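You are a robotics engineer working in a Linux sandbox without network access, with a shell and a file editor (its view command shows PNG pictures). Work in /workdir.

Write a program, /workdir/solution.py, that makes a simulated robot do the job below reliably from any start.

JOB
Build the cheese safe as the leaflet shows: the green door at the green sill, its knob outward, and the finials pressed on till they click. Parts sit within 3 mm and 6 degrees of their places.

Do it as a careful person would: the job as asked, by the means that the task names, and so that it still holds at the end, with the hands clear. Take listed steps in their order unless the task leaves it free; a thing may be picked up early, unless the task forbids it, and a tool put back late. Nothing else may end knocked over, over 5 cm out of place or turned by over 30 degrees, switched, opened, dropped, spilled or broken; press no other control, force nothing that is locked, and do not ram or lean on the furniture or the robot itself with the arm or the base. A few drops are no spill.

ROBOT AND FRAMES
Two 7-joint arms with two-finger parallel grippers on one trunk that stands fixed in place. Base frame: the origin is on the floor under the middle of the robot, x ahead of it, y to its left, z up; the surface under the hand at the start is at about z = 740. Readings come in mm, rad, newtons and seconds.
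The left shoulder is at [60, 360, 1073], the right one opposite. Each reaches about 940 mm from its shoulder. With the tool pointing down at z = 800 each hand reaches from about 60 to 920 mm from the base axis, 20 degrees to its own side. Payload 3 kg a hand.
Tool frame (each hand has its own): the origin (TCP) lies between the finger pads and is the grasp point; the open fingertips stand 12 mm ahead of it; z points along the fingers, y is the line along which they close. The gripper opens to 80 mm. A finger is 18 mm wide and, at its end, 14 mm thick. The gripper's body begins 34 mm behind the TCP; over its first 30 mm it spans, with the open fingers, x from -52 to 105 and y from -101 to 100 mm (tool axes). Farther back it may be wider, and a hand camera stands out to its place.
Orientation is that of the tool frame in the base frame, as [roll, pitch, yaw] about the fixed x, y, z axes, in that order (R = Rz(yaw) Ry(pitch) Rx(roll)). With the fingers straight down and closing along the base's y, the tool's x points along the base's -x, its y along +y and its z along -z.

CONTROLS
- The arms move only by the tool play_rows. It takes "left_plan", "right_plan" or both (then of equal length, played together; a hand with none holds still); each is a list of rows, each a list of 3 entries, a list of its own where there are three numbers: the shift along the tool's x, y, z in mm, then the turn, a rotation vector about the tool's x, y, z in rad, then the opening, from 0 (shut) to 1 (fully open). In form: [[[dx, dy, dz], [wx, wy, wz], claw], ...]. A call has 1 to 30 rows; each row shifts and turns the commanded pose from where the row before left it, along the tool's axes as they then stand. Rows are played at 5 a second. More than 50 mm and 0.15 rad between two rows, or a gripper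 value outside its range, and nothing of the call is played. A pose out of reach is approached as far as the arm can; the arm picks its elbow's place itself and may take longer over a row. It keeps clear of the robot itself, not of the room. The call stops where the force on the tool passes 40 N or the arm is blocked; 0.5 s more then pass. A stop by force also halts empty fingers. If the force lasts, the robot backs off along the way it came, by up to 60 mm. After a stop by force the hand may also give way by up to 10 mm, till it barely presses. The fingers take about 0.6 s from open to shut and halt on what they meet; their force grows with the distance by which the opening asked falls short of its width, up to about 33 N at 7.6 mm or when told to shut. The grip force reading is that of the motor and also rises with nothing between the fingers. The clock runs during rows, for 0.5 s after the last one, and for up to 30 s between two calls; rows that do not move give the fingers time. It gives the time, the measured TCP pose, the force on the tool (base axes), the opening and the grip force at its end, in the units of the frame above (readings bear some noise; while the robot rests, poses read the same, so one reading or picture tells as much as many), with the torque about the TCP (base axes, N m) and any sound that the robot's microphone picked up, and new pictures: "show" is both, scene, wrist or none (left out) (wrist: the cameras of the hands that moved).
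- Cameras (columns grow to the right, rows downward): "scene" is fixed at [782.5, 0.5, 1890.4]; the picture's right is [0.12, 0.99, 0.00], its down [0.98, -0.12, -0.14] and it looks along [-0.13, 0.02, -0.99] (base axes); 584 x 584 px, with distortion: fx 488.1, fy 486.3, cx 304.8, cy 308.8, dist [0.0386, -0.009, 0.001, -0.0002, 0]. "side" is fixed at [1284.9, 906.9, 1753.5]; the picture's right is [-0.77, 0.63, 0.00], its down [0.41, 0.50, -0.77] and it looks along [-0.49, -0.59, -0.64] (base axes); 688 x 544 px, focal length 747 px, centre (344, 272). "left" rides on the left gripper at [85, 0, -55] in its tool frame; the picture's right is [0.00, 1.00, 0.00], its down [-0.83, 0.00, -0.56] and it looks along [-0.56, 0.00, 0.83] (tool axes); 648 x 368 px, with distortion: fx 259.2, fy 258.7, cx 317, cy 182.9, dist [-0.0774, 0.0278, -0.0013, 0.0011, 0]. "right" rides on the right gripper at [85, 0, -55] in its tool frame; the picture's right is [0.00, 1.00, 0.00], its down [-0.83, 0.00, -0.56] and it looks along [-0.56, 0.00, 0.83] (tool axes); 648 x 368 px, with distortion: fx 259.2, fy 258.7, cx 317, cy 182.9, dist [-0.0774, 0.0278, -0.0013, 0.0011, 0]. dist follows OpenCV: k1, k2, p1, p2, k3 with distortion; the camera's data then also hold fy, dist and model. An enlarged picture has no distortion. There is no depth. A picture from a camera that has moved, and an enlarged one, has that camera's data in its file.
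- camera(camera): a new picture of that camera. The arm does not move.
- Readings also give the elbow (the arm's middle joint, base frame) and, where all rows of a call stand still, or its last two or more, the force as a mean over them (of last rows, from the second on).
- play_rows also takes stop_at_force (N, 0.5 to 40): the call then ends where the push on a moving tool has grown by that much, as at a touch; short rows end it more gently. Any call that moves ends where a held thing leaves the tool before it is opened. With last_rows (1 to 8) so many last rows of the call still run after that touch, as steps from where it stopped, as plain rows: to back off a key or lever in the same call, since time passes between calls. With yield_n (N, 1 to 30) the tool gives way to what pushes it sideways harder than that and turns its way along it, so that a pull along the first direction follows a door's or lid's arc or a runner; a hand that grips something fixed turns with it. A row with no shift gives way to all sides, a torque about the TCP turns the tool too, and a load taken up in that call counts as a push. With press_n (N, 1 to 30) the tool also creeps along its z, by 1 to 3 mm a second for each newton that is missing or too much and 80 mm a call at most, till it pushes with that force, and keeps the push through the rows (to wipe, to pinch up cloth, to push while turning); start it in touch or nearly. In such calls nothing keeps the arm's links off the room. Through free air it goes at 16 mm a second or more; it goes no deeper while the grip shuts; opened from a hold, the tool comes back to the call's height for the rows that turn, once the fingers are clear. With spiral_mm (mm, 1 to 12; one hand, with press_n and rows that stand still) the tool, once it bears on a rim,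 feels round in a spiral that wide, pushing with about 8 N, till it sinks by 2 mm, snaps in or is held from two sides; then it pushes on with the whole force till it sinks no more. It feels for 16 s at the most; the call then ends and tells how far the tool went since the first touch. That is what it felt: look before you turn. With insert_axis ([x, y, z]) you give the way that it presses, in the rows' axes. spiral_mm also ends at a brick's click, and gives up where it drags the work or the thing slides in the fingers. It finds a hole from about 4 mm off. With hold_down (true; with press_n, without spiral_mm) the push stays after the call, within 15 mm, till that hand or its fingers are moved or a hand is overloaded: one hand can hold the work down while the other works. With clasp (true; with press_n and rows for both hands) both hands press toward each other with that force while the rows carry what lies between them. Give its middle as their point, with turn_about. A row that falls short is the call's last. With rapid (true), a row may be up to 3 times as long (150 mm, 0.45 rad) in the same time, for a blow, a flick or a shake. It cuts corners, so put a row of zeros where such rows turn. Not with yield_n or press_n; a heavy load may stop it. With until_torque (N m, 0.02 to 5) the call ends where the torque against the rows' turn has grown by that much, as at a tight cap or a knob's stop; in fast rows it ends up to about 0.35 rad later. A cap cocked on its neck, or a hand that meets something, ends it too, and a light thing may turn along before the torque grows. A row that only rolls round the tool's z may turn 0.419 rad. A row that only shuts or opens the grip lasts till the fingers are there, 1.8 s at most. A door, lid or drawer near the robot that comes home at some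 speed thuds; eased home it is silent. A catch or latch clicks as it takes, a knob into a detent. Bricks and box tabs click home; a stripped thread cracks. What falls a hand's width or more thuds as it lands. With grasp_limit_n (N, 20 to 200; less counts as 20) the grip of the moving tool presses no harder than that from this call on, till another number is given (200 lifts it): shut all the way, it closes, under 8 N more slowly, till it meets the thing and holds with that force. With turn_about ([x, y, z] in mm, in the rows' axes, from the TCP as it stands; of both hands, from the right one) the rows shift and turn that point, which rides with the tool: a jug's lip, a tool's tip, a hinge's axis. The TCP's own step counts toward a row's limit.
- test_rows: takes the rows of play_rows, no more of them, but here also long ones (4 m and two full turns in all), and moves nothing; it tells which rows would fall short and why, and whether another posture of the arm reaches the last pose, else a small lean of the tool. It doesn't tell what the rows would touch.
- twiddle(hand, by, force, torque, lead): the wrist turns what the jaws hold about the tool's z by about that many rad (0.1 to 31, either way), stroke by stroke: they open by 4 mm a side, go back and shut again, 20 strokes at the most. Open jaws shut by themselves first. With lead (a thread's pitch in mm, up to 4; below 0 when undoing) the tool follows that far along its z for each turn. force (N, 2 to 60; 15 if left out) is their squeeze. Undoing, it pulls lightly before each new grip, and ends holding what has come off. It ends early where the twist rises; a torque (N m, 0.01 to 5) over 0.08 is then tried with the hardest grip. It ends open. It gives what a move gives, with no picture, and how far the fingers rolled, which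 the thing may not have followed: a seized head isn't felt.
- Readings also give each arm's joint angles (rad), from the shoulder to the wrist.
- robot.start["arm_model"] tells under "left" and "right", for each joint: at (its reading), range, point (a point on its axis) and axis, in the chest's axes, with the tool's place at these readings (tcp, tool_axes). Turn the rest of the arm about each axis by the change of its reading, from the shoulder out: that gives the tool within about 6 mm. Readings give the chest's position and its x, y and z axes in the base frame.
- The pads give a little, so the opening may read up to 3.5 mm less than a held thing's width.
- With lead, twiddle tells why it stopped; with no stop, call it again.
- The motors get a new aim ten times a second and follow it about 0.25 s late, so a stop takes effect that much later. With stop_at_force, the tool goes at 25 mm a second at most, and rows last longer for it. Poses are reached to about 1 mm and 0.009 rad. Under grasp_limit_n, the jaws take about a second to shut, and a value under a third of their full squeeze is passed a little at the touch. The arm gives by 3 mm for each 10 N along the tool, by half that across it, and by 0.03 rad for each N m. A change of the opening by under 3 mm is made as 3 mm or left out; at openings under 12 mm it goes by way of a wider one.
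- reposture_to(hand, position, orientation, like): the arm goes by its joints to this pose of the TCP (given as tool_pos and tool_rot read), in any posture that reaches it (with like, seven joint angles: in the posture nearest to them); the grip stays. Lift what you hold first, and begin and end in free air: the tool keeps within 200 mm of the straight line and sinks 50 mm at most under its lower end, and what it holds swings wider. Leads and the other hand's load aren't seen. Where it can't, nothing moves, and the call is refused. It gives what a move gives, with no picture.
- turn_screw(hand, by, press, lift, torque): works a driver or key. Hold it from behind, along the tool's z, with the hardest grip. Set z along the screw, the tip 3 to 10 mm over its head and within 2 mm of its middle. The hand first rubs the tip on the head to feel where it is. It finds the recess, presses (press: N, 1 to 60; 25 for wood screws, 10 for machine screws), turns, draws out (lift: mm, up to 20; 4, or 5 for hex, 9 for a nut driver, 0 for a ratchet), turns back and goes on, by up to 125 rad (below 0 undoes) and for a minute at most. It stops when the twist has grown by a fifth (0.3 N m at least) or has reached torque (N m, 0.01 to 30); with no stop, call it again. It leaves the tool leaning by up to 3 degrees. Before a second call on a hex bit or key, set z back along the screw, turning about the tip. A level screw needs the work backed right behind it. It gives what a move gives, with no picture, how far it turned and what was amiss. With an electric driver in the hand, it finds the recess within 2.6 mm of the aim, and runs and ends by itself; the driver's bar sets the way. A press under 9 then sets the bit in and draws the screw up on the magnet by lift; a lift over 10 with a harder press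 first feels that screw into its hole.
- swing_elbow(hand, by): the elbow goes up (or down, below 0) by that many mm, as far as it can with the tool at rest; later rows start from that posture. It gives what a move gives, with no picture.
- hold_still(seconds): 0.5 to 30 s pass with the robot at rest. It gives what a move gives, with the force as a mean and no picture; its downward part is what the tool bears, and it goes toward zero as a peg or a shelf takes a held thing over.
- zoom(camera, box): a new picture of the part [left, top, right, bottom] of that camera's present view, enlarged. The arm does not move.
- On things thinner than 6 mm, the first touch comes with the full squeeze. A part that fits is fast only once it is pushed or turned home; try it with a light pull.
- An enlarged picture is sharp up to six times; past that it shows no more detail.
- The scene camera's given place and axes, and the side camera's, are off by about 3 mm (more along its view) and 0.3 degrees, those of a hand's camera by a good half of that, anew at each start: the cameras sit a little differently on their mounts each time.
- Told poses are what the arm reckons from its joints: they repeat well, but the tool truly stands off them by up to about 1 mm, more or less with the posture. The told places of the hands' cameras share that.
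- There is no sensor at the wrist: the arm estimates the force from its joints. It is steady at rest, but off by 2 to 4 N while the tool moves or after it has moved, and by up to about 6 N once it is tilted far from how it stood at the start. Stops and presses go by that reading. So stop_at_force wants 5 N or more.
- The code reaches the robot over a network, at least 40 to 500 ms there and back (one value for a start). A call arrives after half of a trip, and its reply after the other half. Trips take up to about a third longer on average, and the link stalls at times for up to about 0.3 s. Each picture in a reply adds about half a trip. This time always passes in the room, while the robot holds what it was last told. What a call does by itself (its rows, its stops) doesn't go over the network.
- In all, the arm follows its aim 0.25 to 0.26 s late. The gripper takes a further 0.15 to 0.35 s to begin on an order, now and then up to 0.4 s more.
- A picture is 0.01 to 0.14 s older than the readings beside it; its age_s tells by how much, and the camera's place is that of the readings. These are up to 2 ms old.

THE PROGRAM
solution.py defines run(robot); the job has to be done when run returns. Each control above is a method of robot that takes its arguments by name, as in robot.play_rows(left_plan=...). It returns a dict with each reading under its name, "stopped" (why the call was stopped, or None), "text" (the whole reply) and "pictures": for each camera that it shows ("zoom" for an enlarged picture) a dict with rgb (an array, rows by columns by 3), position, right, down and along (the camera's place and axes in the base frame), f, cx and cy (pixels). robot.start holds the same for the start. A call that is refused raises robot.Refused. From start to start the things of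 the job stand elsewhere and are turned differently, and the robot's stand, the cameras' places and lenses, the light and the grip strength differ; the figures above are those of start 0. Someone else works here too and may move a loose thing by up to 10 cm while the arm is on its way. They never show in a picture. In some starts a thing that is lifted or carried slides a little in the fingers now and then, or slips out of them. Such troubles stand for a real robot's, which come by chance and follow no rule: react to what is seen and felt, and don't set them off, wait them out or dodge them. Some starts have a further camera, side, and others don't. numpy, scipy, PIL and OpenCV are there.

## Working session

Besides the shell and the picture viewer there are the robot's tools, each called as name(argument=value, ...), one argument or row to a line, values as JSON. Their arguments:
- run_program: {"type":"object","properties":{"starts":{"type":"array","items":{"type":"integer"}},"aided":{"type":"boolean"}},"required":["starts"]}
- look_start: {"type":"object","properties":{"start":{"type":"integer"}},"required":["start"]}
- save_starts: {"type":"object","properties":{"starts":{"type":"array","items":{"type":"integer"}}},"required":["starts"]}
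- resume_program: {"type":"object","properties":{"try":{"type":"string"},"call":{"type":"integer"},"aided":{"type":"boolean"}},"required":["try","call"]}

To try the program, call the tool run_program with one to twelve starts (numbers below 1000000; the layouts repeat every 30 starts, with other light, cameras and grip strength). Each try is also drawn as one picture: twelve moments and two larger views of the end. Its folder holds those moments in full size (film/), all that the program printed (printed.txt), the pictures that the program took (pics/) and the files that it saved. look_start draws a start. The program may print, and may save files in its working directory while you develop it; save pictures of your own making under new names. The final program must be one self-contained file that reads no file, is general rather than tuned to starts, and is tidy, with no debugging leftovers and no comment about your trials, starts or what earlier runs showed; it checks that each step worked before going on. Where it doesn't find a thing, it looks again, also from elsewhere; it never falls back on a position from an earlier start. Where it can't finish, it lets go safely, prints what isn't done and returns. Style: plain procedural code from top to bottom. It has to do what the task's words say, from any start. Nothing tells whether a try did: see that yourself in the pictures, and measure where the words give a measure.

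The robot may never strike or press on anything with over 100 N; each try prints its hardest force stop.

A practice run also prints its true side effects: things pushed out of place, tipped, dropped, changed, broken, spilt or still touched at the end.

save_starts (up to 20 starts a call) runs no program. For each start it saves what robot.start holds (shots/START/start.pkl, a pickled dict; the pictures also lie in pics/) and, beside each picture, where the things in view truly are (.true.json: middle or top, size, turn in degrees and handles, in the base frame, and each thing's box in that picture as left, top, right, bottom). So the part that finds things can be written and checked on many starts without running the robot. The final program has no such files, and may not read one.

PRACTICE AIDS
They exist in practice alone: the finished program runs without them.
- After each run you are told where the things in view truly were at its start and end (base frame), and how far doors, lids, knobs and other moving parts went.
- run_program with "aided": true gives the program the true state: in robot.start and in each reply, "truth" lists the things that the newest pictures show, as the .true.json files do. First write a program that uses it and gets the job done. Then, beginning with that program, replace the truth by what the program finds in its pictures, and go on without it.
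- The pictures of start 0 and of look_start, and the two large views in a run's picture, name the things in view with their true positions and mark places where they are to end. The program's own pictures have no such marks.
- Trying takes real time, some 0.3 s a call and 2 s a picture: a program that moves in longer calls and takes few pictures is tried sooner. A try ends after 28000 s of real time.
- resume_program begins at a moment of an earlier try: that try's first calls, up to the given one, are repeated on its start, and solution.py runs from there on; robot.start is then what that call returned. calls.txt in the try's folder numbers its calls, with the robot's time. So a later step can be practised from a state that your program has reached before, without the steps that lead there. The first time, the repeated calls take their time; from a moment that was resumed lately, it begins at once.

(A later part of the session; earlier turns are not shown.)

```bash
cd /workdir && cat src/f_find.py
```

```text
# ---------------------------------------------------------------- finding the things

PARTS = [f"post {k}" for k in (1, 2, 3, 4)] + [f"panel {k}" for k in (1, 2, 3)] + ["door", "roof"] + [f"finial {k}" for k in (1, 2, 3, 4)]
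FLAT = ("panel", "door")
ROOF_TOP = POST_HIGH + ROOF_THICK
# The places of the parts in the safe, and the turns that leave a part looking the same.
SEATS = {"post": [shift(x, y, 0) @ turn("z", 90 * k) for k, (x, y) in enumerate(CORNERS)],
         "panel": [turn("z", yaw) @ shift(PITCH, 0, 0) for yaw in (90, 180, 270)],
         "door": [shift(PITCH, 0, 0)],
         "roof": [shift(0, 0, POST_HIGH)],
         "finial": [shift(x, y, ROOF_TOP) for x, y in CORNERS]}
TURNS = {"post": spins(360), "panel": spins(180), "door": spins(360), "roof": spins(90), "finial": spins(30)}
# How far a part may sit off in the fingers (tool axes, mm and degrees).
PLAY = {"post": (2.5, 1.5, 4, 1, 3, 1), "panel": (10, 1.5, 4, 1, 4, 1), "door": (10, 1.5, 4, 1, 4, 1),
        "roof": (3, 2, 4, 2, 3.5, 4), "finial": (3, 2, 4, 2, 6, 2)}
# How each large thing is searched for: its shape, its height, its turns, and points on it of a known colour.
FULL_RACK = combined([(RACK, np.eye(4))] + [(model, shift(x, y, z)) for x in RACK_SLOTS for model, y, z in ((POST, 100, 26), (PANEL, -40, 12))])
SEARCHES = {
    "floor": (FLOOR, FLOOR_THICK, 360, [(97, y, 0) for y in range(-44, 45, 11)], cool),
    "roof": (ROOF, BOARD_THICK + 10, 90, [(x, y, 55) for x in (-7, 7) for y in (-7, 7)], green),
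    "rack": (FULL_RACK, 0, 360, [(RACK_SLOTS[-1], y, 145) for y in range(-100, 21, 20)], green),
    "board": (BOARD, 0, 180, [], green),
    "leaflet": (LEAFLET, 0, 360, [(96 - 152 * k, y, 264 * k) for k in (0.1, 0.5, 0.9) for y in (-195, -100, 0, 100, 195)], white)}


def add_thing(name, pose, on=None):
    THINGS[name] = {"kind": name.split()[0], "pose": pose, "on": on}


def named(*kinds):
    return [name for name, thing in THINGS.items() if thing["kind"] in kinds]


def built():
    return [name for name, thing in THINGS.items() if thing["on"] == "floor"]


def loose(kind):
    return [name for name in named(kind) if name not in built()]


def missing(*kinds):
    return [name for name in PARTS if name.split()[0] in kinds and name not in THINGS]


def upright(name):
    return lean(THINGS[name]["pose"]) < 8


def free_seats(kind):
    taken = [THINGS[name]["seat"] for name in named(kind) if name in built()]
    return [k for k in range(len(SEATS[kind])) if k not in taken]


def note_seat(name):
    """Counts a part as built if it sits in a free seat, and tells whether it does."""
    thing = THINGS[name]
    for k in free_seats(thing["kind"]):
        for pose in THINGS["floor"]["pose"] @ SEATS[thing["kind"]][k] @ TURNS[thing["kind"]]:
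            mm, degrees = apart(pose, thing["pose"])
            if mm < 6 and degrees < 20:
                thing.update(pose=pose, on="floor", seat=k)
                return True
    return False


def boxes_but(*names):
    """The boxes of all things that stand about, but these."""
    return [b for name, thing in THINGS.items() if name not in names + ("leaflet",) and thing["on"] not in HANDS for b in boxes_of(name)]


def laden(name):
    """The shape of a thing with all that it bears, and the boxes of the other things."""
    names = [other for other, thing in THINGS.items() if name in (other, thing["on"])]
    parts = [(SHAPES[THINGS[other]["kind"]], inverse(THINGS[name]["pose"]) @ THINGS[other]["pose"]) for other in names]
    return combined(parts), boxes_but(*names)


def ground(point, reach):
    """The corners of the room over the table round a point."""
    return corners_of([box(point[0] + np.array([-reach, reach]), point[1] + np.array([-reach, reach]), (TABLE, TABLE + 60))])


def survey(round_number):
    """Pictures of the whole table from both hands, which then stand aside, and from the fixed cameras."""
    views = []
    for hand in HANDS:
        park(other_hand(hand))
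        STATE["opening"][hand] = OPEN
        for x, yaw in ((520, 0), (660, -160)):
            travel(hand, shift(x, SIDE[hand] * (200 + 90 * (round_number % 3)), HIGH + 110) @ turn("z", SIDE[hand] * yaw) @ DOWN)
            views.append(look(hand))
        park(hand)
    return views + [look(camera) for camera in STATE["camera"] if camera not in HANDS]


def find(kind, views, near=None):
    """The pose of a large thing, or None."""
    model, height, turns, marks, colour = SEARCHES[kind]
    found = []
    for guess in search(views, model, shift(0, 0, TABLE + height), range(0, turns, 3), marks, colour, near):
        pose, support = fit(views, model, guess, (8, 8, 3, 0, 0, 4))
        if support > 0.24 and (not marks or colour_at(views, carry(pose, marks), colour) > 0.35):
            found.append((support, at_height(pose, TABLE + height)))
    return max(found, key=lambda f: f[0])[1] if found else None


def find_kit(views, patient):
    """Finds the floor, the rack with its parts, the roof on its board and the leaflet."""
    poses = {kind: find(kind, views) for kind in ("floor", "roof", "rack")}
    for kind, radius in (("board", 130), ("leaflet", 400)):
        poses[kind] = None if poses["roof"] is None else find(kind, views, (poses["roof"][:3, 3], radius))
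    for kind, pose in poses.items():
        if pose is None and (kind != "leaflet" or patient):
            raise Trouble(f"the {kind} was not found")
    if carry(inverse(poses["board"]), poses["roof"][:3, 3])[0] > 0:
        poses["board"] = poses["board"] @ turn("z", 180)
    for kind, pose in poses.items():
        if pose is not None:
            add_thing(kind, pose, "board" if kind == "roof" else None)
    for k, x in enumerate(RACK_SLOTS, 1):
        add_thing(f"post {k}", poses["rack"] @ shift(x, 100, 26), "rack")
        add_thing(f"panel {k}" if k < 4 else "door", poses["rack"] @ shift(x, -40, 12), "rack")


def refit(name, views, spread, axes=None, starts=None, least=0.28):
    """Puts right what is noted of a thing that should be about where it was, or at one of the starts."""
    if THINGS[name]["on"] in HANDS:
        views = [dict(view, hiders=view["hands"]) for view in views]
    model, others = laden(name)
    pose, support = best_fit(views, model, starts or [THINGS[name]["pose"]], spread, axes, others)
    if support < least:
        raise Trouble(f"the {name} is not where it was")
    set_pose(name, pose)


def refit_bearer(name, views):
    """Puts right where the floor or the rack stands on the table."""
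    set_pose(name, at_height(THINGS[name]["pose"], TABLE + SEARCHES[name][1]))
    refit(name, views, (5, 5, 2, 0, 0, 2.5), least=0.22)


def refit_held(name, views):
    """Finds how a held thing sits in the fingers; it may have slid down or tipped in them."""
    thing, hand = THINGS[name], tool(THINGS[name]["on"])
    slides = (0, 7) if thing["kind"] in FLAT else (0, 7, 14, 21, 28)
    starts = [raised(hand @ turn("y", tip) @ inverse(hand) @ thing["pose"], -slide) for slide in slides for tip in (0, -7, 7)]
    refit(name, views, PLAY[thing["kind"]], hand, starts)


def in_step(view, name):
    """The view with its camera shifted so that it shows the thing where that is noted."""
    model, others = laden(name)
    pose, support = fit([view], model, THINGS[name]["pose"], (6, 6, 6, 0, 0, 0), None, others)
    return dict(view, pose=THINGS[name]["pose"] @ inverse(pose) @ view["pose"]) if support > 0.28 else view


def find_again(name, views):
    """Finds the floor, the rack or the board, with what it bears, anywhere near where it was."""
    pose, z = THINGS[name]["pose"], TABLE + SEARCHES[name][1]
    guesses = search(views, laden(name)[0], shift(0, 0, z), heading(pose) + np.arange(-42, 43, 3), near=(pose[:3, 3], 150))
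    refit(name, views, (8, 8, 3, 0, 0, 4), None, [pose, *guesses], 0.22)
    set_pose(name, at_height(THINGS[name]["pose"], z))


def read_grooves(name, views):
    """Fits an upright post and finds which way its grooves face."""
    pose, others = THINGS[name]["pose"], boxes_but(name)
    fits = [[fit([view], POST, pose @ spin, (6, 6, 1, 0, 0, 3), None, others) for view in views] for spin in spins(90)]
    best = max(fits, key=lambda found: sum(agreement([view], POST, f[0], others) for view, f in zip(views, found)))
    pose, support = max(best, key=lambda f: f[1])
    if support < 0.28:
        lose(name)
        raise Trouble(f"the {name} is not where it was")
    THINGS[name].update(pose=pose, read=True)


def top_under(points):
    """The height of the floor, the roof, the rack, the board or the table under each point."""
    tops = np.full(np.shape(points)[:-1], TABLE)
    for pose, half in [b for name in named("floor", "roof", "rack", "board") for b in boxes_of(name, "boxes")]:
        local = carry(inverse(pose), points)
        tops = np.where((np.abs(local[..., :2]) < half[:2]).all(-1) & (local[..., 2] > 0), np.maximum(tops, pose[2, 3] + half[2]), tops)
    return tops


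def at_rest(pose):
    """A post's pose with its height and lean put right, if it stands or lies on something level."""
    if lean(pose) < 3:
        return levelled(pose)
    middle = pose @ POST_MIDDLE
    z = top_under(carry(pose, [(0, 0, 10), (0, 0, 70), (0, 0, 130)])).max() + 12
    lying = along(middle[:3, 2] * [1, 1, 0], (middle[0, 3], middle[1, 3], z), UP) @ spins(90)
    nearest = min(lying, key=lambda flat: apart(flat, middle)[1])
    return nearest @ inverse(POST_MIDDLE) if abs(lean(pose) - 90) < 3 and max(apart(nearest, middle)) < 12 else pose


def inspect_post(name, earlier=()):
    """Finds from close by how a post stands or lies."""
    views = [*earlier, *look_round(room_of(name, 20), 3)]
    pose, support = fit_post(views, THINGS[name]["pose"] @ POST_MIDDLE, boxes_but(name))
    if support < 0.25:
        lose(name)
        raise Trouble(f"the {name} is not where it was")
    THINGS[name].update(pose=at_rest(pose), read=True)
    note_seat(name)


def find_post(name):
    """Looks round the place where a post was lost for whatever is shaped like one."""
    last = STATE["lost at"][name] @ POST_MIDDLE
    middle = last[:3, 3] + (variety(3) - variety(3)) * 60
    views = look_round(ground(middle, 190), 3, stereo=True)
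    points = unexplained(np.vstack([surface_points(views[k:k + 3]) for k in (0, 3, 6)]), obstacles_but())
    bars = bars_in(points[np.linalg.norm((points - middle)[:, :2], axis=1) < 300], 3)
    pose, support = max((fit_post(views, bar, boxes_but()) for bar in [last] + [raised(bar, -7) for bar in bars]), key=lambda found: found[1])
    if support < 0.28:
        raise Trouble(f"the {name} was not found")
    add_thing(name, pose)
    inspect_post(name, views[::3])


def find_slab(name, overview):
    """Looks for a panel, the door or the roof where it was lost, in the rack, on the board and in the safe."""
    kind, last = name.split()[0], STATE["lost at"][name]
    places = [(THINGS["floor"]["pose"] @ SEATS[kind][k], None) for k in free_seats(kind)]
    if kind in FLAT:
        slots = [THINGS["rack"]["pose"] @ shift(x, -40, 12) for x in RACK_SLOTS]
        places += [(slot, "rack") for slot in slots if all(apart(slot, THINGS[other]["pose"])[0] > 30 for other in named(*FLAT))]
    elif find(kind, overview) is not None:
        places.append((find(kind, overview), "board"))
    for pose, bearer in sorted(places, key=lambda place: apart(place[0], last)[0]) + [(last, None)]:
        add_thing(name, pose, bearer)
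        with suppress(Trouble):
            starts = [pose @ turn("y", tip) for tip in (0, -7, 7)] + [raised(pose, height) for height in (8, 16, 24)]
            refit(name, look_round(room_of(name, 20), 2), (6, 6, 4, 2, 3, 4), None, starts)
            note_seat(name)
            return
    del THINGS[name]
    raise Trouble(f"the {name} was not found")


def spot_finial(name, views):
    """Notes roughly where a finial is that is not known yet, if the views show one."""
    floor = THINGS["floor"]["pose"]
    greens = [b for other in named("door", "finial") for b in boxes_of(other)] + placed(floor, [box((89, 105), (-50, 50), (-1, 1))])
    greens = [(pose, half + 5) for pose, half in greens + placed(THINGS["roof"]["pose"], ROOF["bulk"][1:])]
    levels = [(0, None), (BOARD_THICK, None), (FLOOR_THICK + 6, None)] + [(FLOOR_THICK + ROOF_TOP, (floor[:3, 3], 135))] * ("roof" in built())
    score, spot = max((green_spot(views, TABLE + z + FINIAL_MIDDLE[2], obstacles_but(), greens, near) for z, near in levels), key=lambda found: found[0])
    if score > 0.36:
        add_thing(name, shift(*(spot - FINIAL_MIDDLE)))


def find_finial(name, overview):
    """Looks for a finial all over the table, and from close by where it was lost or round the safe."""
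    if name not in STATE["lost at"]:
        spot_finial(name, overview)
    if name not in THINGS:
        place = STATE["lost at"].get(name, THINGS["floor"]["pose"])[:3, 3]
        spot_finial(name, overview + look_round(ground(place, 200), 3))


def rest_finial(name):
    """Puts right the height and the lean of a finial that stands or lies on something level."""
    pose = THINGS[name]["pose"]
    middle, axis = carry(pose, FINIAL_MIDDLE), pose[:3, 2]
    level_axis, height = (UP, FINIAL_MIDDLE[2]) if lean(pose) < 12 else (unit(axis * [1, 1, 0]), 12)
    z = top_under(middle) + height
    if axis @ level_axis > np.cos(12 * DEG) and abs(middle[2] - z) < 6:
        middle[2], axis = z, level_axis
    set_pose(name, along(axis, middle, -UP if axis[2] < 1 else (1, 0, 0)) @ shift(*-FINIAL_MIDDLE))


def inspect_finial(name):
    """Finds from two sides how a loose finial lies."""
    middle = carry(THINGS[name]["pose"], FINIAL_MIDDLE)
    pose = finial_in(look_round(middle + corners_of([box((-38, 38), (-38, 38), (-20, 20))]), 2), middle)
    if pose is None:
        lose(name)
        raise Trouble(f"the {name} is not where it was")
    set_pose(name, pose)
    rest_finial(name)
    note_seat(name)
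```

```bash
cd /workdir && sed -n 1,290p src/g_job.py
```

```text
# ---------------------------------------------------------------- the job

def grips_of(height, yaws, tilts, turns, thick, offset=0, cost=0):
    """Grips at a height on a thing's axis, offset toward the camera; tilt 0 is along that axis, and above 0 the camera dips."""
    return [(cost + min((tilt / 25) ** 2, 4), shift(0, 0, height) @ turn("z", yaw) @ DOWN @ shift(offset, 0, 0) @ turn("y", -tilt), turns, thick)
            for yaw in yaws for tilt in tilts]


def side_grips(height, yaws, tilts, turns, cost=0):
    """Grips from the side, short enough of the axis for the fingertips to clear what the thing lies on."""
    return [grip for sign in (-1, 1) for grip in grips_of(height, yaws, sign * np.array(tilts), turns, 24, sign * 5.5, cost)]


def askew(grips):
    """The grips, each also turned a little either way; the fingers turn the thing true as they shut."""
    return [(cost, grip, np.concatenate([turns @ grip @ turn("z", skew) @ inverse(grip) for skew in (0, -12, 12)]), thick + 3)
            for cost, grip, turns, thick in grips]


def slab_grips(kind, yaws):
    """The pads go under the top rail, beside the door's knob, so that the rail rests on them; failing that, on the rail."""
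    return (grips_of(112, yaws, (0, 8, -8, 14, -14), TURNS[kind], 2, 23)
            + grips_of(129, yaws, (0, 10, 20, -15, -30), TURNS[kind], 6, 23, 4))


def rough_grips(name):
    """Grips on a finial from above, at any angle to its axis."""
    pose = THINGS[name]["pose"]
    middle = inverse(pose) @ along(UP, carry(pose, FINIAL_MIDDLE), pose[:3, 2])
    return [(height + 3 * abs(np.sin(2 * yaw * DEG)) + (tilt / 30) ** 2, middle @ shift(0, 0, height) @ turn("z", yaw) @ DOWN @ turn("y", tilt),
             spins(360), FINIAL_HIGH * abs(np.sin(yaw * DEG)) + 24 * abs(np.cos(yaw * DEG)))
            for height in (5, 9) for yaw in range(0, 360, 30) for tilt in range(-45, 46, 15)]


SQUARE = (0, 90, 180, 270)
GRIPS = {"post": grips_of(135, SQUARE, (0, 15, -15, -30), TURNS["post"], 24),
         "panel": slab_grips("panel", (90,)),
         "door": slab_grips("door", (90, 270)),
         "roof": grips_of(32, (0,), (0, 15, -15, -30), TURNS["roof"], 26),
         "finial": grips_of(17, (0,), (0, 20, -20, -40), TURNS["finial"], 24) + grips_of(23, (0,), (0,), spins(15), 24, 0, 2)}
FALLEN_POST_GRIPS = [grip for height, tilts, cost in (
    (138, (20, 45, 60, 70, 80, 90), 5), (124, (45, 60, 75, 90), 4), (100, (60, 75, 90), 4), (60, (90, 105, 120), 1),
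    (35, (90, 105, 120), 0), (14, (90, 100, 110, 120, 135), 1), (2, (90, 100, 110, 120, 135), 2))
    for grip in side_grips(height, SQUARE, tilts, TURNS["post"], cost)]
HEMMED_POST_GRIPS = askew([grip for height in range(12, 133, 8) for grip in side_grips(height, SQUARE, (95, 108), TURNS["post"])])
LOW_POST_GRIPS = [grip for height in (8, 75) for grip in grips_of(height, SQUARE, (90, -90, 120, -120), TURNS["post"], 24)]
LYING_FINIAL_GRIPS = side_grips(16, (0,), (60, 70, 80, 90), spins(180))
UPENDED_FINIAL_GRIPS = side_grips(16, (0,), (120, 135, 150), spins(30))
LEDGES = [turn("z", yaw) @ shift(82, y, ROOF_TOP) for yaw in SQUARE for y in (-25, 0, 25)]
# How high over its seat a part may first touch, and from how high it is measured against the safe.
ENTRY = {"post": TENON, "panel": PIN_TOP, "door": PIN_TOP, "roof": PIN_TOP - POST_HIGH, "finial": PIN_TOP - ROOF_TOP}
HOVER = {"post": 60, "panel": PIN_TOP + 25, "door": PIN_TOP + 25, "roof": 45, "finial": 30}
PROBES = [(0, 0), (0, 0), (1.5, 0), (-1.5, 0), (0, 1.5), (0, -1.5), (3, 0), (-3, 0), (1.5, 1.5), (-1.5, -1.5), (1.5, -1.5), (-1.5, 1.5),
          (0, 3), (0, -3), (4.5, 0), (-4.5, 0)]
MEETING = shift(560, 0, TABLE + 420)   # where the hands pass a post
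ROUNDS = 40           # how often the work may be taken up again in all
PATIENCE = 8          # and how often without a part coming into place


def move_held(name, pose, step=FAST):
    """Moves the hand so that the thing it holds comes to the pose."""
    hand = THINGS[name]["on"]
    move(hand, pose @ inverse(THINGS[name]["pose"]) @ tool(hand), step=step)


def easiest(costs_of):
    """The hand and the choice that cost least; the other hand is parked."""
    costs = np.array([costs_of(hand) for hand in HANDS])
    if not np.isfinite(costs).any():
        raise Trouble("no hand reaches there")
    which, best = np.unravel_index((costs + variety(costs.shape)).argmin(), costs.shape)
    park(HANDS[1 - which])
    return HANDS[which], best


def approach(name, plans):
    """Goes over the thing for the first plan that the arm can follow, and gives that plan."""
    for plan in islice(plans, 10):
        hand = plan["hand"]
        park(other_hand(hand))
        STATE["opening"][hand] = plan["opening"]
        travel(hand, aloft(hand, plan["pick"]), plan["posture"])
        if reaches(hand, plan["path"]):
            return plan
    raise Trouble(f"there is no way to move the {name}")


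def last_look(name, hand):
    """Puts right where a thing is from just over it."""
    thing, views = THINGS[name], [look(hand, room_of(name, 10))]
    kind, axes = thing["kind"], frame(None, room_of(name).mean(0))
    if kind in FLAT:
        refit(name, views, (6, 6, 0.5, 0, 0, 4), axes, [thing["pose"] @ turn("y", tip) for tip in (0, -7, 7)])
        thing["pose"] = levelled(thing["pose"])
    else:
        refit(name, views, (6, 6, 2, 0, 0, 0 if kind == "finial" and upright(name) else 4), axes)
    if kind == "finial":
        rest_finial(name)
    if kind == "door" and agreement(views, KNOB, thing["pose"] @ turn("z", 180)) > max(agreement(views, KNOB, thing["pose"]), 0):
        thing["pose"] = thing["pose"] @ turn("z", 180)
        raise Trouble("the door's knob is on its other side")


def close_on(name, hand, pose, thick):
    if feel_to(hand, pose, 10) > 3:
        raise Trouble(f"the fingers met something near the {name}")
    set_jaws(hand, 0)
    if not max(min(thick, 24) - 5, 1) < reading(hand, "width") < thick + 3:
        raise Trouble(f"the fingers did not close on the {name}")


def take(name, plan):
    """Picks a thing up as planned and carries it over its goal."""
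    hand, thing = plan["hand"], THINGS[name]
    on_thing = inverse(thing["pose"]) @ plan["pick"]
    distance = room_of(name)[:, 2].max() + 32 - plan["pick"][2, 3]
    hover = backed(plan["pick"], distance)
    move(hand, at_height(hover, max(hover[2, 3], CLEAR)), hover, step=30)
    last_look(name, hand)
    pick = thing["pose"] @ on_thing
    move(hand, backed(pick, distance - 10), step=SLOW)
    close_on(name, hand, pick, plan["thick"])
    thing.update(way_back=dict(plan, home=thing["pose"], bearer=thing["on"]), on=hand, pose=tool(hand) @ inverse(plan["grip"]))
    move(hand, raised(STATE["aim"][hand], 25), step=6)
    rise(hand, plan["high"])
    move(hand, *plan["across"])


def measure(name, bearer, seat, earlier=()):
    """Measures the held part and, unless that hides it, what is to bear it, in one picture.
    The hand's own camera sees a panel edge-on, so the other hand's looks as well."""
    hand, kind = THINGS[name]["on"], THINGS[name]["kind"]
    goal = THINGS[bearer]["pose"] @ seat
    views = [look(hand, np.vstack([room_of(name, 8), carry(goal, corners_of([box((-60, 60), (-60, 60), (0, ENTRY[kind]))]))]))]
    if kind not in FLAT:
        refit_held(name, views)
    if kind != "roof":
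        refit_bearer(bearer, [*earlier, *views])
    if kind in FLAT:
        across = look_across(other_hand(hand), np.vstack([room_of(name, 15), room_of(bearer)]), goal[:3, 0])
        refit_held(name, views + [in_step(across, bearer)])
    return views


def lower(name, goal, entry, probe=(0, 0)):
    """Lowers the held thing on to the goal, off by the probe, and tells whether it got there; if not, it is lifted clear again."""
    thing, hand = THINGS[name], THINGS[name]["on"]
    side = unit(tool(hand)[:3, 1] * [1, 1, 0])
    over = shift(*(probe[0] * np.cross(side, UP) + probe[1] * side + (entry + 4) * UP)) @ goal
    if feel_to(hand, over @ inverse(thing["pose"]) @ tool(hand), 10) < 2.5:
        miss = (over[:3, 3] - thing["pose"][:3, 3]) * [1, 1, 0]
        if np.abs(miss).max() > 0.6:
            move(hand, shift(*miss) @ STATE["aim"][hand])
        feel_to(hand, raised(STATE["aim"][hand], -entry - 13), 8)
    height = thing["pose"][2, 3] - goal[2, 3]
    if abs(height) > 6:
        move(hand, raised(STATE["aim"][hand], max(entry + 6 - height, 6)), step=SLOW)
    if height < -6:
        raise Trouble(f"there is nothing under the {name}")
    return height < 6


def feel_in(name, bearer, seat, entry):
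    """Brings the held part into a seat; after a miss it is measured again and tried a little aside."""
    kind = THINGS[name]["kind"]
    from_high = [] if kind in FLAT else measure(name, bearer, seat)
    for attempt, probe in enumerate(PROBES):
        if attempt < 2 or attempt % 2 == 0:
            move_held(name, raised(THINGS[bearer]["pose"] @ seat, HOVER[kind] + 7 * (attempt % 3)), 25)
            measure(name, bearer, seat, from_high if kind == "finial" else [])
        if lower(name, THINGS[bearer]["pose"] @ seat, entry, probe):
            return
    raise Trouble(f"the {name} would not go in")


def let_go(name, opening):
    hand = THINGS[name]["on"]
    THINGS[name]["on"] = None
    set_jaws(hand, opening)
    move(hand, backed(STATE["aim"][hand], 40), step=SLOW)


def bear_down(hand, force, clicks=np.inf):
    """Pushes down from a light touch, harder and harder, up to the force or till more than so many clicks were heard."""
    touch = STATE["aim"][hand]
    for depth in range(2, 36, 2):
        if STATE["clicks"] > clicks or reading(hand, "force")[2] > force or play(hand, [raised(touch, -depth)], step=1.5):
            break
        STATE["aim"][hand] = raised(touch, -depth)


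def press(hand, clicks, force):
    """Presses a finial, eases off again, and tells whether it has clicked."""
    touch = STATE["aim"][hand]
    bear_down(hand, force, clicks)
    play(hand, [touch], step=GENTLE)
    return STATE["clicks"] > clicks


def press_head(name):
    """Presses a finial that sits on its pin home with the shut fingertips."""
    head, clicks = carry(THINGS[name]["pose"], [0, 0, FINIAL_HIGH + 12]), STATE["clicks"]
    poses = np.concatenate([shift(*head) @ spins(30) @ DOWN @ turn("y", tilt) for tilt in (0, 15, -15, 30)])
    hand, best = easiest(lambda hand: pose_costs(hand, poses, 0, obstacles_but(name)) + np.repeat([0, 1, 1, 3], 12))
    STATE["opening"][hand] = 0
    travel(hand, aloft(hand, poses[best]))
    move(hand, raised(poses[best], 40), raised(poses[best], 15), step=25)
    feel_to(hand, raised(poses[best], -4), 6, GENTLE)
    THINGS[name]["clicked"] = press(hand, clicks, 40)
    move(hand, raised(STATE["aim"][hand], 30), step=SLOW)
    if not THINGS[name]["clicked"]:
        raise Trouble(f"the {name} did not click")


def set_in(name, plan):
    """Puts the held part into its place in the safe, lets go and looks whether it sits there or has stuck higher up."""
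    hand, thing, clicks = plan["hand"], THINGS[name], STATE["clicks"]
    kind = thing["kind"]
    seat = inverse(THINGS["floor"]["pose"]) @ plan["place"] @ inverse(plan["grip"])
    feel_in(name, "floor", seat, ENTRY[kind])
    thing["clicked"] = kind == "finial" and press(hand, clicks, 30)
    let_go(name, plan["opening"])
    thing.update(pose=THINGS["floor"]["pose"] @ seat, read=False)
    starts = [raised(thing["pose"], height) for height in (0, *np.arange(10, min(ENTRY[kind], 30) + 5, 6))]
    views = [look(hand, room_of(name, 15))] + ([in_step(look(other_hand(hand), room_of(name, 60)), "floor")] if kind in FLAT else [])
    refit(name, views, (3, 3, 3, 1, 1, 0 if kind == "finial" else 2), None, starts, 0.2)
    if not note_seat(name):
        raise Trouble(f"the {name} does not sit in its place")
    STATE["setbacks"] = 0


def set_down(name, plan):
    """Sets a held finial down on the planned spot and looks how it has come to rest."""
    hand, goal = plan["hand"], plan["place"] @ inverse(plan["grip"])
    move_held(name, raised(goal, 45), 25)
    if lean(goal) < 1:
        refit_held(name, [look(hand, room_of(name, 15))])
        if not lower(name, goal, 6):
            raise Trouble(f"something is in the way of the {name}")
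    else:
        feel_to(hand, raised(STATE["aim"][hand], -53), 7)
    let_go(name, plan["opening"])
    inspect_finial(name)


def meeting_costs(hand, poses):
    """What it costs this hand to come to each pose, along its fingers and from its own side."""
    costs = sum(pose_costs(hand, poses @ shift(0, 0, -back), OPEN, obstacles_but()) for back in (0, 190))
    return np.where(poses[:, 1, 2] * SIDE[hand] < 0.1, costs + 2 * poses[:, 2, 2] ** 2, np.inf)


def setting_costs(hand, poses):
    """What it costs this hand to come down on each pose with a post."""
    return sum(pose_costs(hand, raised(poses, height), 44, obstacles_but()) for height in (0, 190))


def hand_over(name, grips):
    """Passes a held post to the other hand, which takes it by the easiest of the grips; gives that grip."""
    thing, hand = THINGS[name], PALM + finger_boxes(50)
    giver, taker = thing["on"], other_hand(thing["on"])
    offers = np.array([MEETING @ turn("z", yaw) @ turn("x", tip) @ turn("z", side) @ DOWN
                       for yaw in (0, -30, 30) for tip in range(-90, 91, 15) for side in (-90, 90)])
    takes = inverse(tool(giver)) @ thing["pose"] @ np.array([grip[1] for grip in grips])
    costs = np.array([grip[0] + 3 * take[2, 2] + 60 / gap + meeting_costs(taker, offers @ take) if gap > 15 else np.full(len(offers), np.inf)
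                      for grip, take, gap in zip(grips, takes, gaps(takes, hand, hand))]) + meeting_costs(giver, offers)
    if not np.isfinite(costs).any():
        raise Trouble(f"the hands cannot pass the {name}")
    which, offer = np.unravel_index((costs + variety(costs.shape)).argmin(), costs.shape)
    grip = grips[which][1]
    move(giver, at_height(aloft(giver, STATE["aim"][giver]), MEETING[2, 3]))
    travel(giver, offers[offer])
    STATE["opening"][taker] = 50
    travel(taker, thing["pose"] @ grip @ shift(0, 0, -190))
    try:
        move(taker, thing["pose"] @ grip @ shift(0, 0, -80), step=25)
        refit_held(name, [look(camera, room_of(name, 15)) for camera in HANDS])
        move(taker, thing["pose"] @ grip @ shift(0, 0, -55), step=SLOW)
        close_on(name, taker, thing["pose"] @ grip, 24)
        thing.update(on=taker, pose=tool(taker) @ inverse(grip), way_back=None)
    finally:
        empty = taker if thing["on"] == giver else giver
        set_jaws(empty, 50)
        play(empty, [STATE["aim"][empty] @ shift(0, 0, -190)], 20)
        park(empty)
    return grip


def pass_and_set_in(name, plan):
```

```bash
cd /workdir && sed -n 290,560p src/g_job.py
```

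```text
def pass_and_set_in(name, plan):
    """Passes a held post from hand to hand till one that reaches a free seat has it by its top, and puts it in."""
    seats, height = THINGS["floor"]["pose"] @ np.array(SEATS["post"])[free_seats("post")], plan["grip"][2, 3]
    grips = {hand: [(cost + setting_costs(hand, seats @ grip).min(), grip) for cost, grip, _, _ in GRIPS["post"]] for hand in HANDS}
    able = [hand for hand in HANDS if min(cost for cost, _ in grips[hand]) < np.inf]
    if not able:
        raise Trouble(f"no hand reaches a seat for the {name}")
    while height > 80 or other_hand(THINGS[name]["on"]) not in able:
        height = hand_over(name, LOW_POST_GRIPS)[2, 3]
    hand = other_hand(THINGS[name]["on"])
    grip = hand_over(name, grips[hand])
    place = seats[setting_costs(hand, seats @ grip).argmin()] @ grip
    postures, costs = postures_for(STATE["arm"][hand], place[None])
    travel(hand, at_height(aloft(hand, place), MEETING[2, 3]), postures[0, costs.argmin()])
    move(hand, raised(place, 190))
    set_in(name, {"hand": hand, "place": place, "grip": grip, "opening": 44})


def put_back(name):
    """Returns a held thing to where it was taken; if that has failed before, sets it down where it is."""
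    thing = THINGS[name]
    hand, plan = thing["on"], thing.pop("way_back", None)
    if plan:
        way = [at_height(plan["pick"], plan["high"]), *plan["across"]]
        nearest = np.argmin([sum(apart(pose, at_height(tool(hand), plan["high"]))) for pose in way])
        rise(hand, plan["high"], 20)
        move(hand, *way[nearest::-1])
    if plan and plan["bearer"] == "rack":
        feel_in(name, "rack", inverse(THINGS["rack"]["pose"]) @ plan["home"], 18)
    else:
        feel_to(hand, raised(STATE["aim"][hand], TABLE - room_of(name)[:, 2].min() - 4), 6)
    let_go(name, plan["opening"] if plan else 50)


def free_hands():
    for hand in HANDS:
        if held_by(hand):
            put_back(held_by(hand))
        elif tool(hand)[2, 3] < CLEAR - 5:
            set_jaws(hand, min(max(STATE["opening"][hand], reading(hand, "width") + 12, 36), OPEN))
            play(hand, [backed(STATE["aim"][hand], 40)], SLOW)


def plans_to_seats(name, seat_costs):
    kind = THINGS[name]["kind"]
    goals = [(cost, THINGS["floor"]["pose"] @ SEATS[kind][k], set_in) for k, cost in seat_costs.items() if upright(name)]
    return carry_plans(name, GRIPS[kind], goals, 44 if kind in FLAT else 20)


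def supposing(poses, question):
    """The answer to the question if things were at these poses."""
    now = {name: THINGS[name]["pose"] for name in poses}
    for name, pose in poses.items():
        THINGS[name]["pose"] = pose
    answer = question()
    for name, pose in now.items():
        THINGS[name]["pose"] = pose
    return answer


def plans_to_pass(name):
    """Ways to lift a post, however it lies, for the other hand to take."""
    goals = [(0, THINGS[name]["pose"], pass_and_set_in)]
    return chain(carry_plans(name, FALLEN_POST_GRIPS + GRIPS["post"], goals, 14), carry_plans(name, HEMMED_POST_GRIPS, goals, 11))


def plans_to_ledge(name):
    """Ways to stand a finial on the edge of the safe's roof."""
    goals = [(0, THINGS["floor"]["pose"] @ ledge, set_down) for ledge in LEDGES]
    return carry_plans(name, GRIPS["finial"] if upright(name) else LYING_FINIAL_GRIPS, goals, 14)


def barred_later(name, pose):
    """Whether a finial at this pose could not be taken once the safe is roofed."""
    roofed = {other: THINGS["floor"]["pose"] @ seat for kind in SEATS for other, seat in zip(named(kind), SEATS[kind])}
    return supposing({**roofed, name: pose}, lambda: next(plans_to_ledge(name), {"cost": np.inf})["cost"] > 8)


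def plans_aside(name):
    """Ways to put a finial down in the open, on or beside the roof board, so that it can be taken from there."""
    board, pose = THINGS["board"]["pose"], THINGS[name]["pose"]
    side = np.sign(carry(inverse(board), THINGS["floor"]["pose"][:3, 3])[1])
    spots = [carry(board, (x, -side * 180, 0)) for x in (10, 90)] + [carry(board, (118, -side * y, BOARD_THICK)) for y in (0, 70)]
    rests = [np.eye(4)] if upright(name) else [shift(0, 0, 16) @ spin @ turn("y", 90) @ shift(*-FINIAL_MIDDLE) for spin in spins(45)]
    poses = np.array([shift(*spot) @ rest for spot in spots for rest in rests])
    room = gaps(poses, FINIAL["bulk"], boxes_but(name, "board"))
    goals = [(0, goal, set_down) for gap, goal in zip(room, poses) if gap > 20 and not barred_later(name, goal)]
    if upright(name):
        return carry_plans(name, GRIPS["finial"], goals, 12)
    return carry_plans(name, UPENDED_FINIAL_GRIPS if lean(pose) > 150 else LYING_FINIAL_GRIPS + rough_grips(name), goals, 12)


def carry_out(name, plans):
    plan = approach(name, plans)
    STATE["in work"] = name
    take(name, plan)
    plan["finish"](name, plan)
    STATE["in work"] = None


def carry_first(choices):
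    """Carries out the first of the (name, way to plan) for which there is a plan."""
    for name, way in choices:
        plans = way(name)
        first = next(plans, None)
        if first:
            return carry_out(name, chain([first], plans))
    raise Trouble("there is no way to take the next part")


def seat_choices(kind):
    """Shares out the free seats among the loose parts so that all are within reach; parts out of the rack and hard ones come first."""
    names, seats = loose(kind), free_seats(kind)
    costs = np.array([[next(plans_to_seats(name, {k: 0}), {"cost": 50})["cost"] for k in seats] for name in names])
    for row, column in sorted(zip(*linear_sum_assignment(costs)), key=lambda pair: (THINGS[names[pair[0]]]["on"] == "rack", -(costs[pair] % 50))):
        yield names[row], partial(plans_to_seats, seat_costs={k: 0 if k == seats[column] else 10 for k in seats})


def read_posts(names):
    """Finds which way these posts' grooves face, unless that is known; one that is wrong in the safe counts as loose again."""
    names = [name for name in names if not THINGS[name].get("read")]
    views = look_round(np.vstack([room_of(name) for name in names]), 3 if names[0] in built() else 2) if names else []
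    for name in names:
        seat = THINGS[name]["pose"]
        read_grooves(name, views)
        if name in built():
            THINGS[name].update({"pose": seat} if apart(seat, THINGS[name]["pose"])[1] < 45 else {"on": None})


def place_posts():
    for _ in range(16):
        read_posts(loose("post") or named("post"))
        if not loose("post"):
            return
        passes = [(name, plans_to_pass) for name in loose("post")]
        carry_first(chain((choice for choice in passes if not upright(choice[0])), seat_choices("post"), passes))
    raise Trouble("the posts would not all go in")


def place_roof():
    """The held roof hides the safe, so the hand that is to carry it looks first."""
    hand = next(plans_to_seats("roof", {0: 0}), {"hand": "left"})["hand"]
    refit_bearer("floor", look_round(room_of("floor") + 100 * UP, 2, [hand]))
    carry_out("roof", plans_to_seats("roof", {0: 0}))


def place_finials():
    for name in loose("finial"):
        inspect_finial(name)
    for _ in range(16):
        for name in named("finial"):
            if name in built() and not THINGS[name].get("clicked"):
                press_head(name)
        if not free_seats("finial"):
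            return
        ways = [partial(plans_to_seats, seat_costs=dict.fromkeys(free_seats("finial"), 0)), plans_to_ledge, plans_aside]
        carry_first((name, way) for way in ways for name in loose("finial"))
    raise Trouble("the finials would not all go on")


def clear_strays():
    """Moves aside each finial that lies too close to the floor, as far as the fingers can get at it yet."""
    for name in loose("finial"):
        if np.abs(carry(inverse(THINGS["floor"]["pose"]) @ THINGS[name]["pose"], FINIAL_MIDDLE)[:2]).max() < 230:
            inspect_finial(name)
            plans = list(islice(plans_aside(name), 10)) if barred_later(name, THINGS[name]["pose"]) else []
            if plans:
                carry_out(name, plans)


def draw_floor_near(force):
    """Slides the floor, pressing on it with the force, to the middle between rack and roof board, near enough for both arms."""
    floor, rack = THINGS["floor"]["pose"], THINGS["rack"]["pose"]
    middle = (rack[:3, 3] + THINGS["roof"]["pose"][:3, 3]) / 2
    if built() or floor[0, 3] < max(rack[0, 3] - 35, 600) + 30:
        return
    home = shift(max(rack[0, 3] - 35, 600), middle[1], floor[2, 3]) @ turn("z", heading(rack) + np.round((heading(floor) - heading(rack)) / 90) * 90)
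    toward = unit(carry(inverse(floor), home[:3, 3]))
    grips = np.concatenate([shift(*toward * lead + 12 * UP) @ spins(90) @ DOWN for lead in (20, 55)])
    hand, best = easiest(lambda hand: sum(pose_costs(hand, raised(end, 8) @ grips, OPEN, obstacles_but("floor")) for end in (floor, home)))
    grip = grips[best]
    STATE["opening"][hand] = 64
    travel(hand, at_height(home @ grip, HIGH))
    move(hand, raised(floor @ grip, 190))
    find_again("floor", [look(hand, room_of("floor", 60))])
    if apart(floor, THINGS["floor"]["pose"])[0] > 12:
        return
    floor = THINGS["floor"]["pose"]
    move(hand, raised(floor @ grip, 15), step=30)
    if feel_to(hand, raised(floor @ grip, -6), 6, GENTLE) > 2:
        before = tool(hand)
        for _ in range(3):
            bear_down(hand, force)
            if not play(hand, [at_height(home @ inverse(floor) @ before, STATE["aim"][hand][2, 3])], step=6):
                break
        set_pose("floor", at_height(levelled(tool(hand) @ inverse(before) @ floor), floor[2, 3]))
    play(hand, [raised(STATE["aim"][hand], 35)], step=SLOW)
    move(hand, raised(STATE["aim"][hand], 160))
    find_again("floor", [look(hand, room_of("floor", 80))])


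def take_stock(round_number):
    """Looks over the table for the safe and for each part whose place is in doubt."""
    overview = survey(round_number)
    if not THINGS:
        find_kit(overview, round_number < 2)
    else:
        find_again("floor", overview)
        for name in ("rack", "board"):
            with suppress(Trouble):
                find_again(name, overview)
    name = STATE.pop("in work", None)
    if name in THINGS and name not in built():
        lose(name)
    for name in missing("panel", "door", "roof"):
        find_slab(name, overview)
    for name in missing("post"):
        find_post(name)
    for name in missing("finial"):
        find_finial(name, overview)


def build():
    for force in (16, 20, 24, 20, 16, 24):
        draw_floor_near(force)
    if loose("roof"):
        clear_strays()
    place_posts()
    for kind in FLAT:
        while loose(kind):
            carry_first(seat_choices(kind))
    if loose("roof"):
        place_roof()
    place_finials()


def run(robot):
    begin(robot)
    for hand in HANDS:
        calibrate(hand)
    for round_number in range(ROUNDS):
        try:
            free_hands()
            take_stock(round_number)
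            build()
            break
        except (Trouble, robot.Refused) as trouble:
            print("Taking stock again:", trouble)
            STATE["setbacks"] += 1
        if STATE["setbacks"] > PATIENCE:
            break
    for step in (free_hands, free_hands, partial(park, "left"), partial(park, "right")):
        try:
            step()
        except (Trouble, robot.Refused) as trouble:
            print("While drawing back:", trouble)
    undone = [name for name in PARTS if name not in built() or (name in named("finial") and not THINGS[name].get("clicked"))]
    print("Not in place: " + ", ".join(undone) if undone else "The cheese safe is built.")
```

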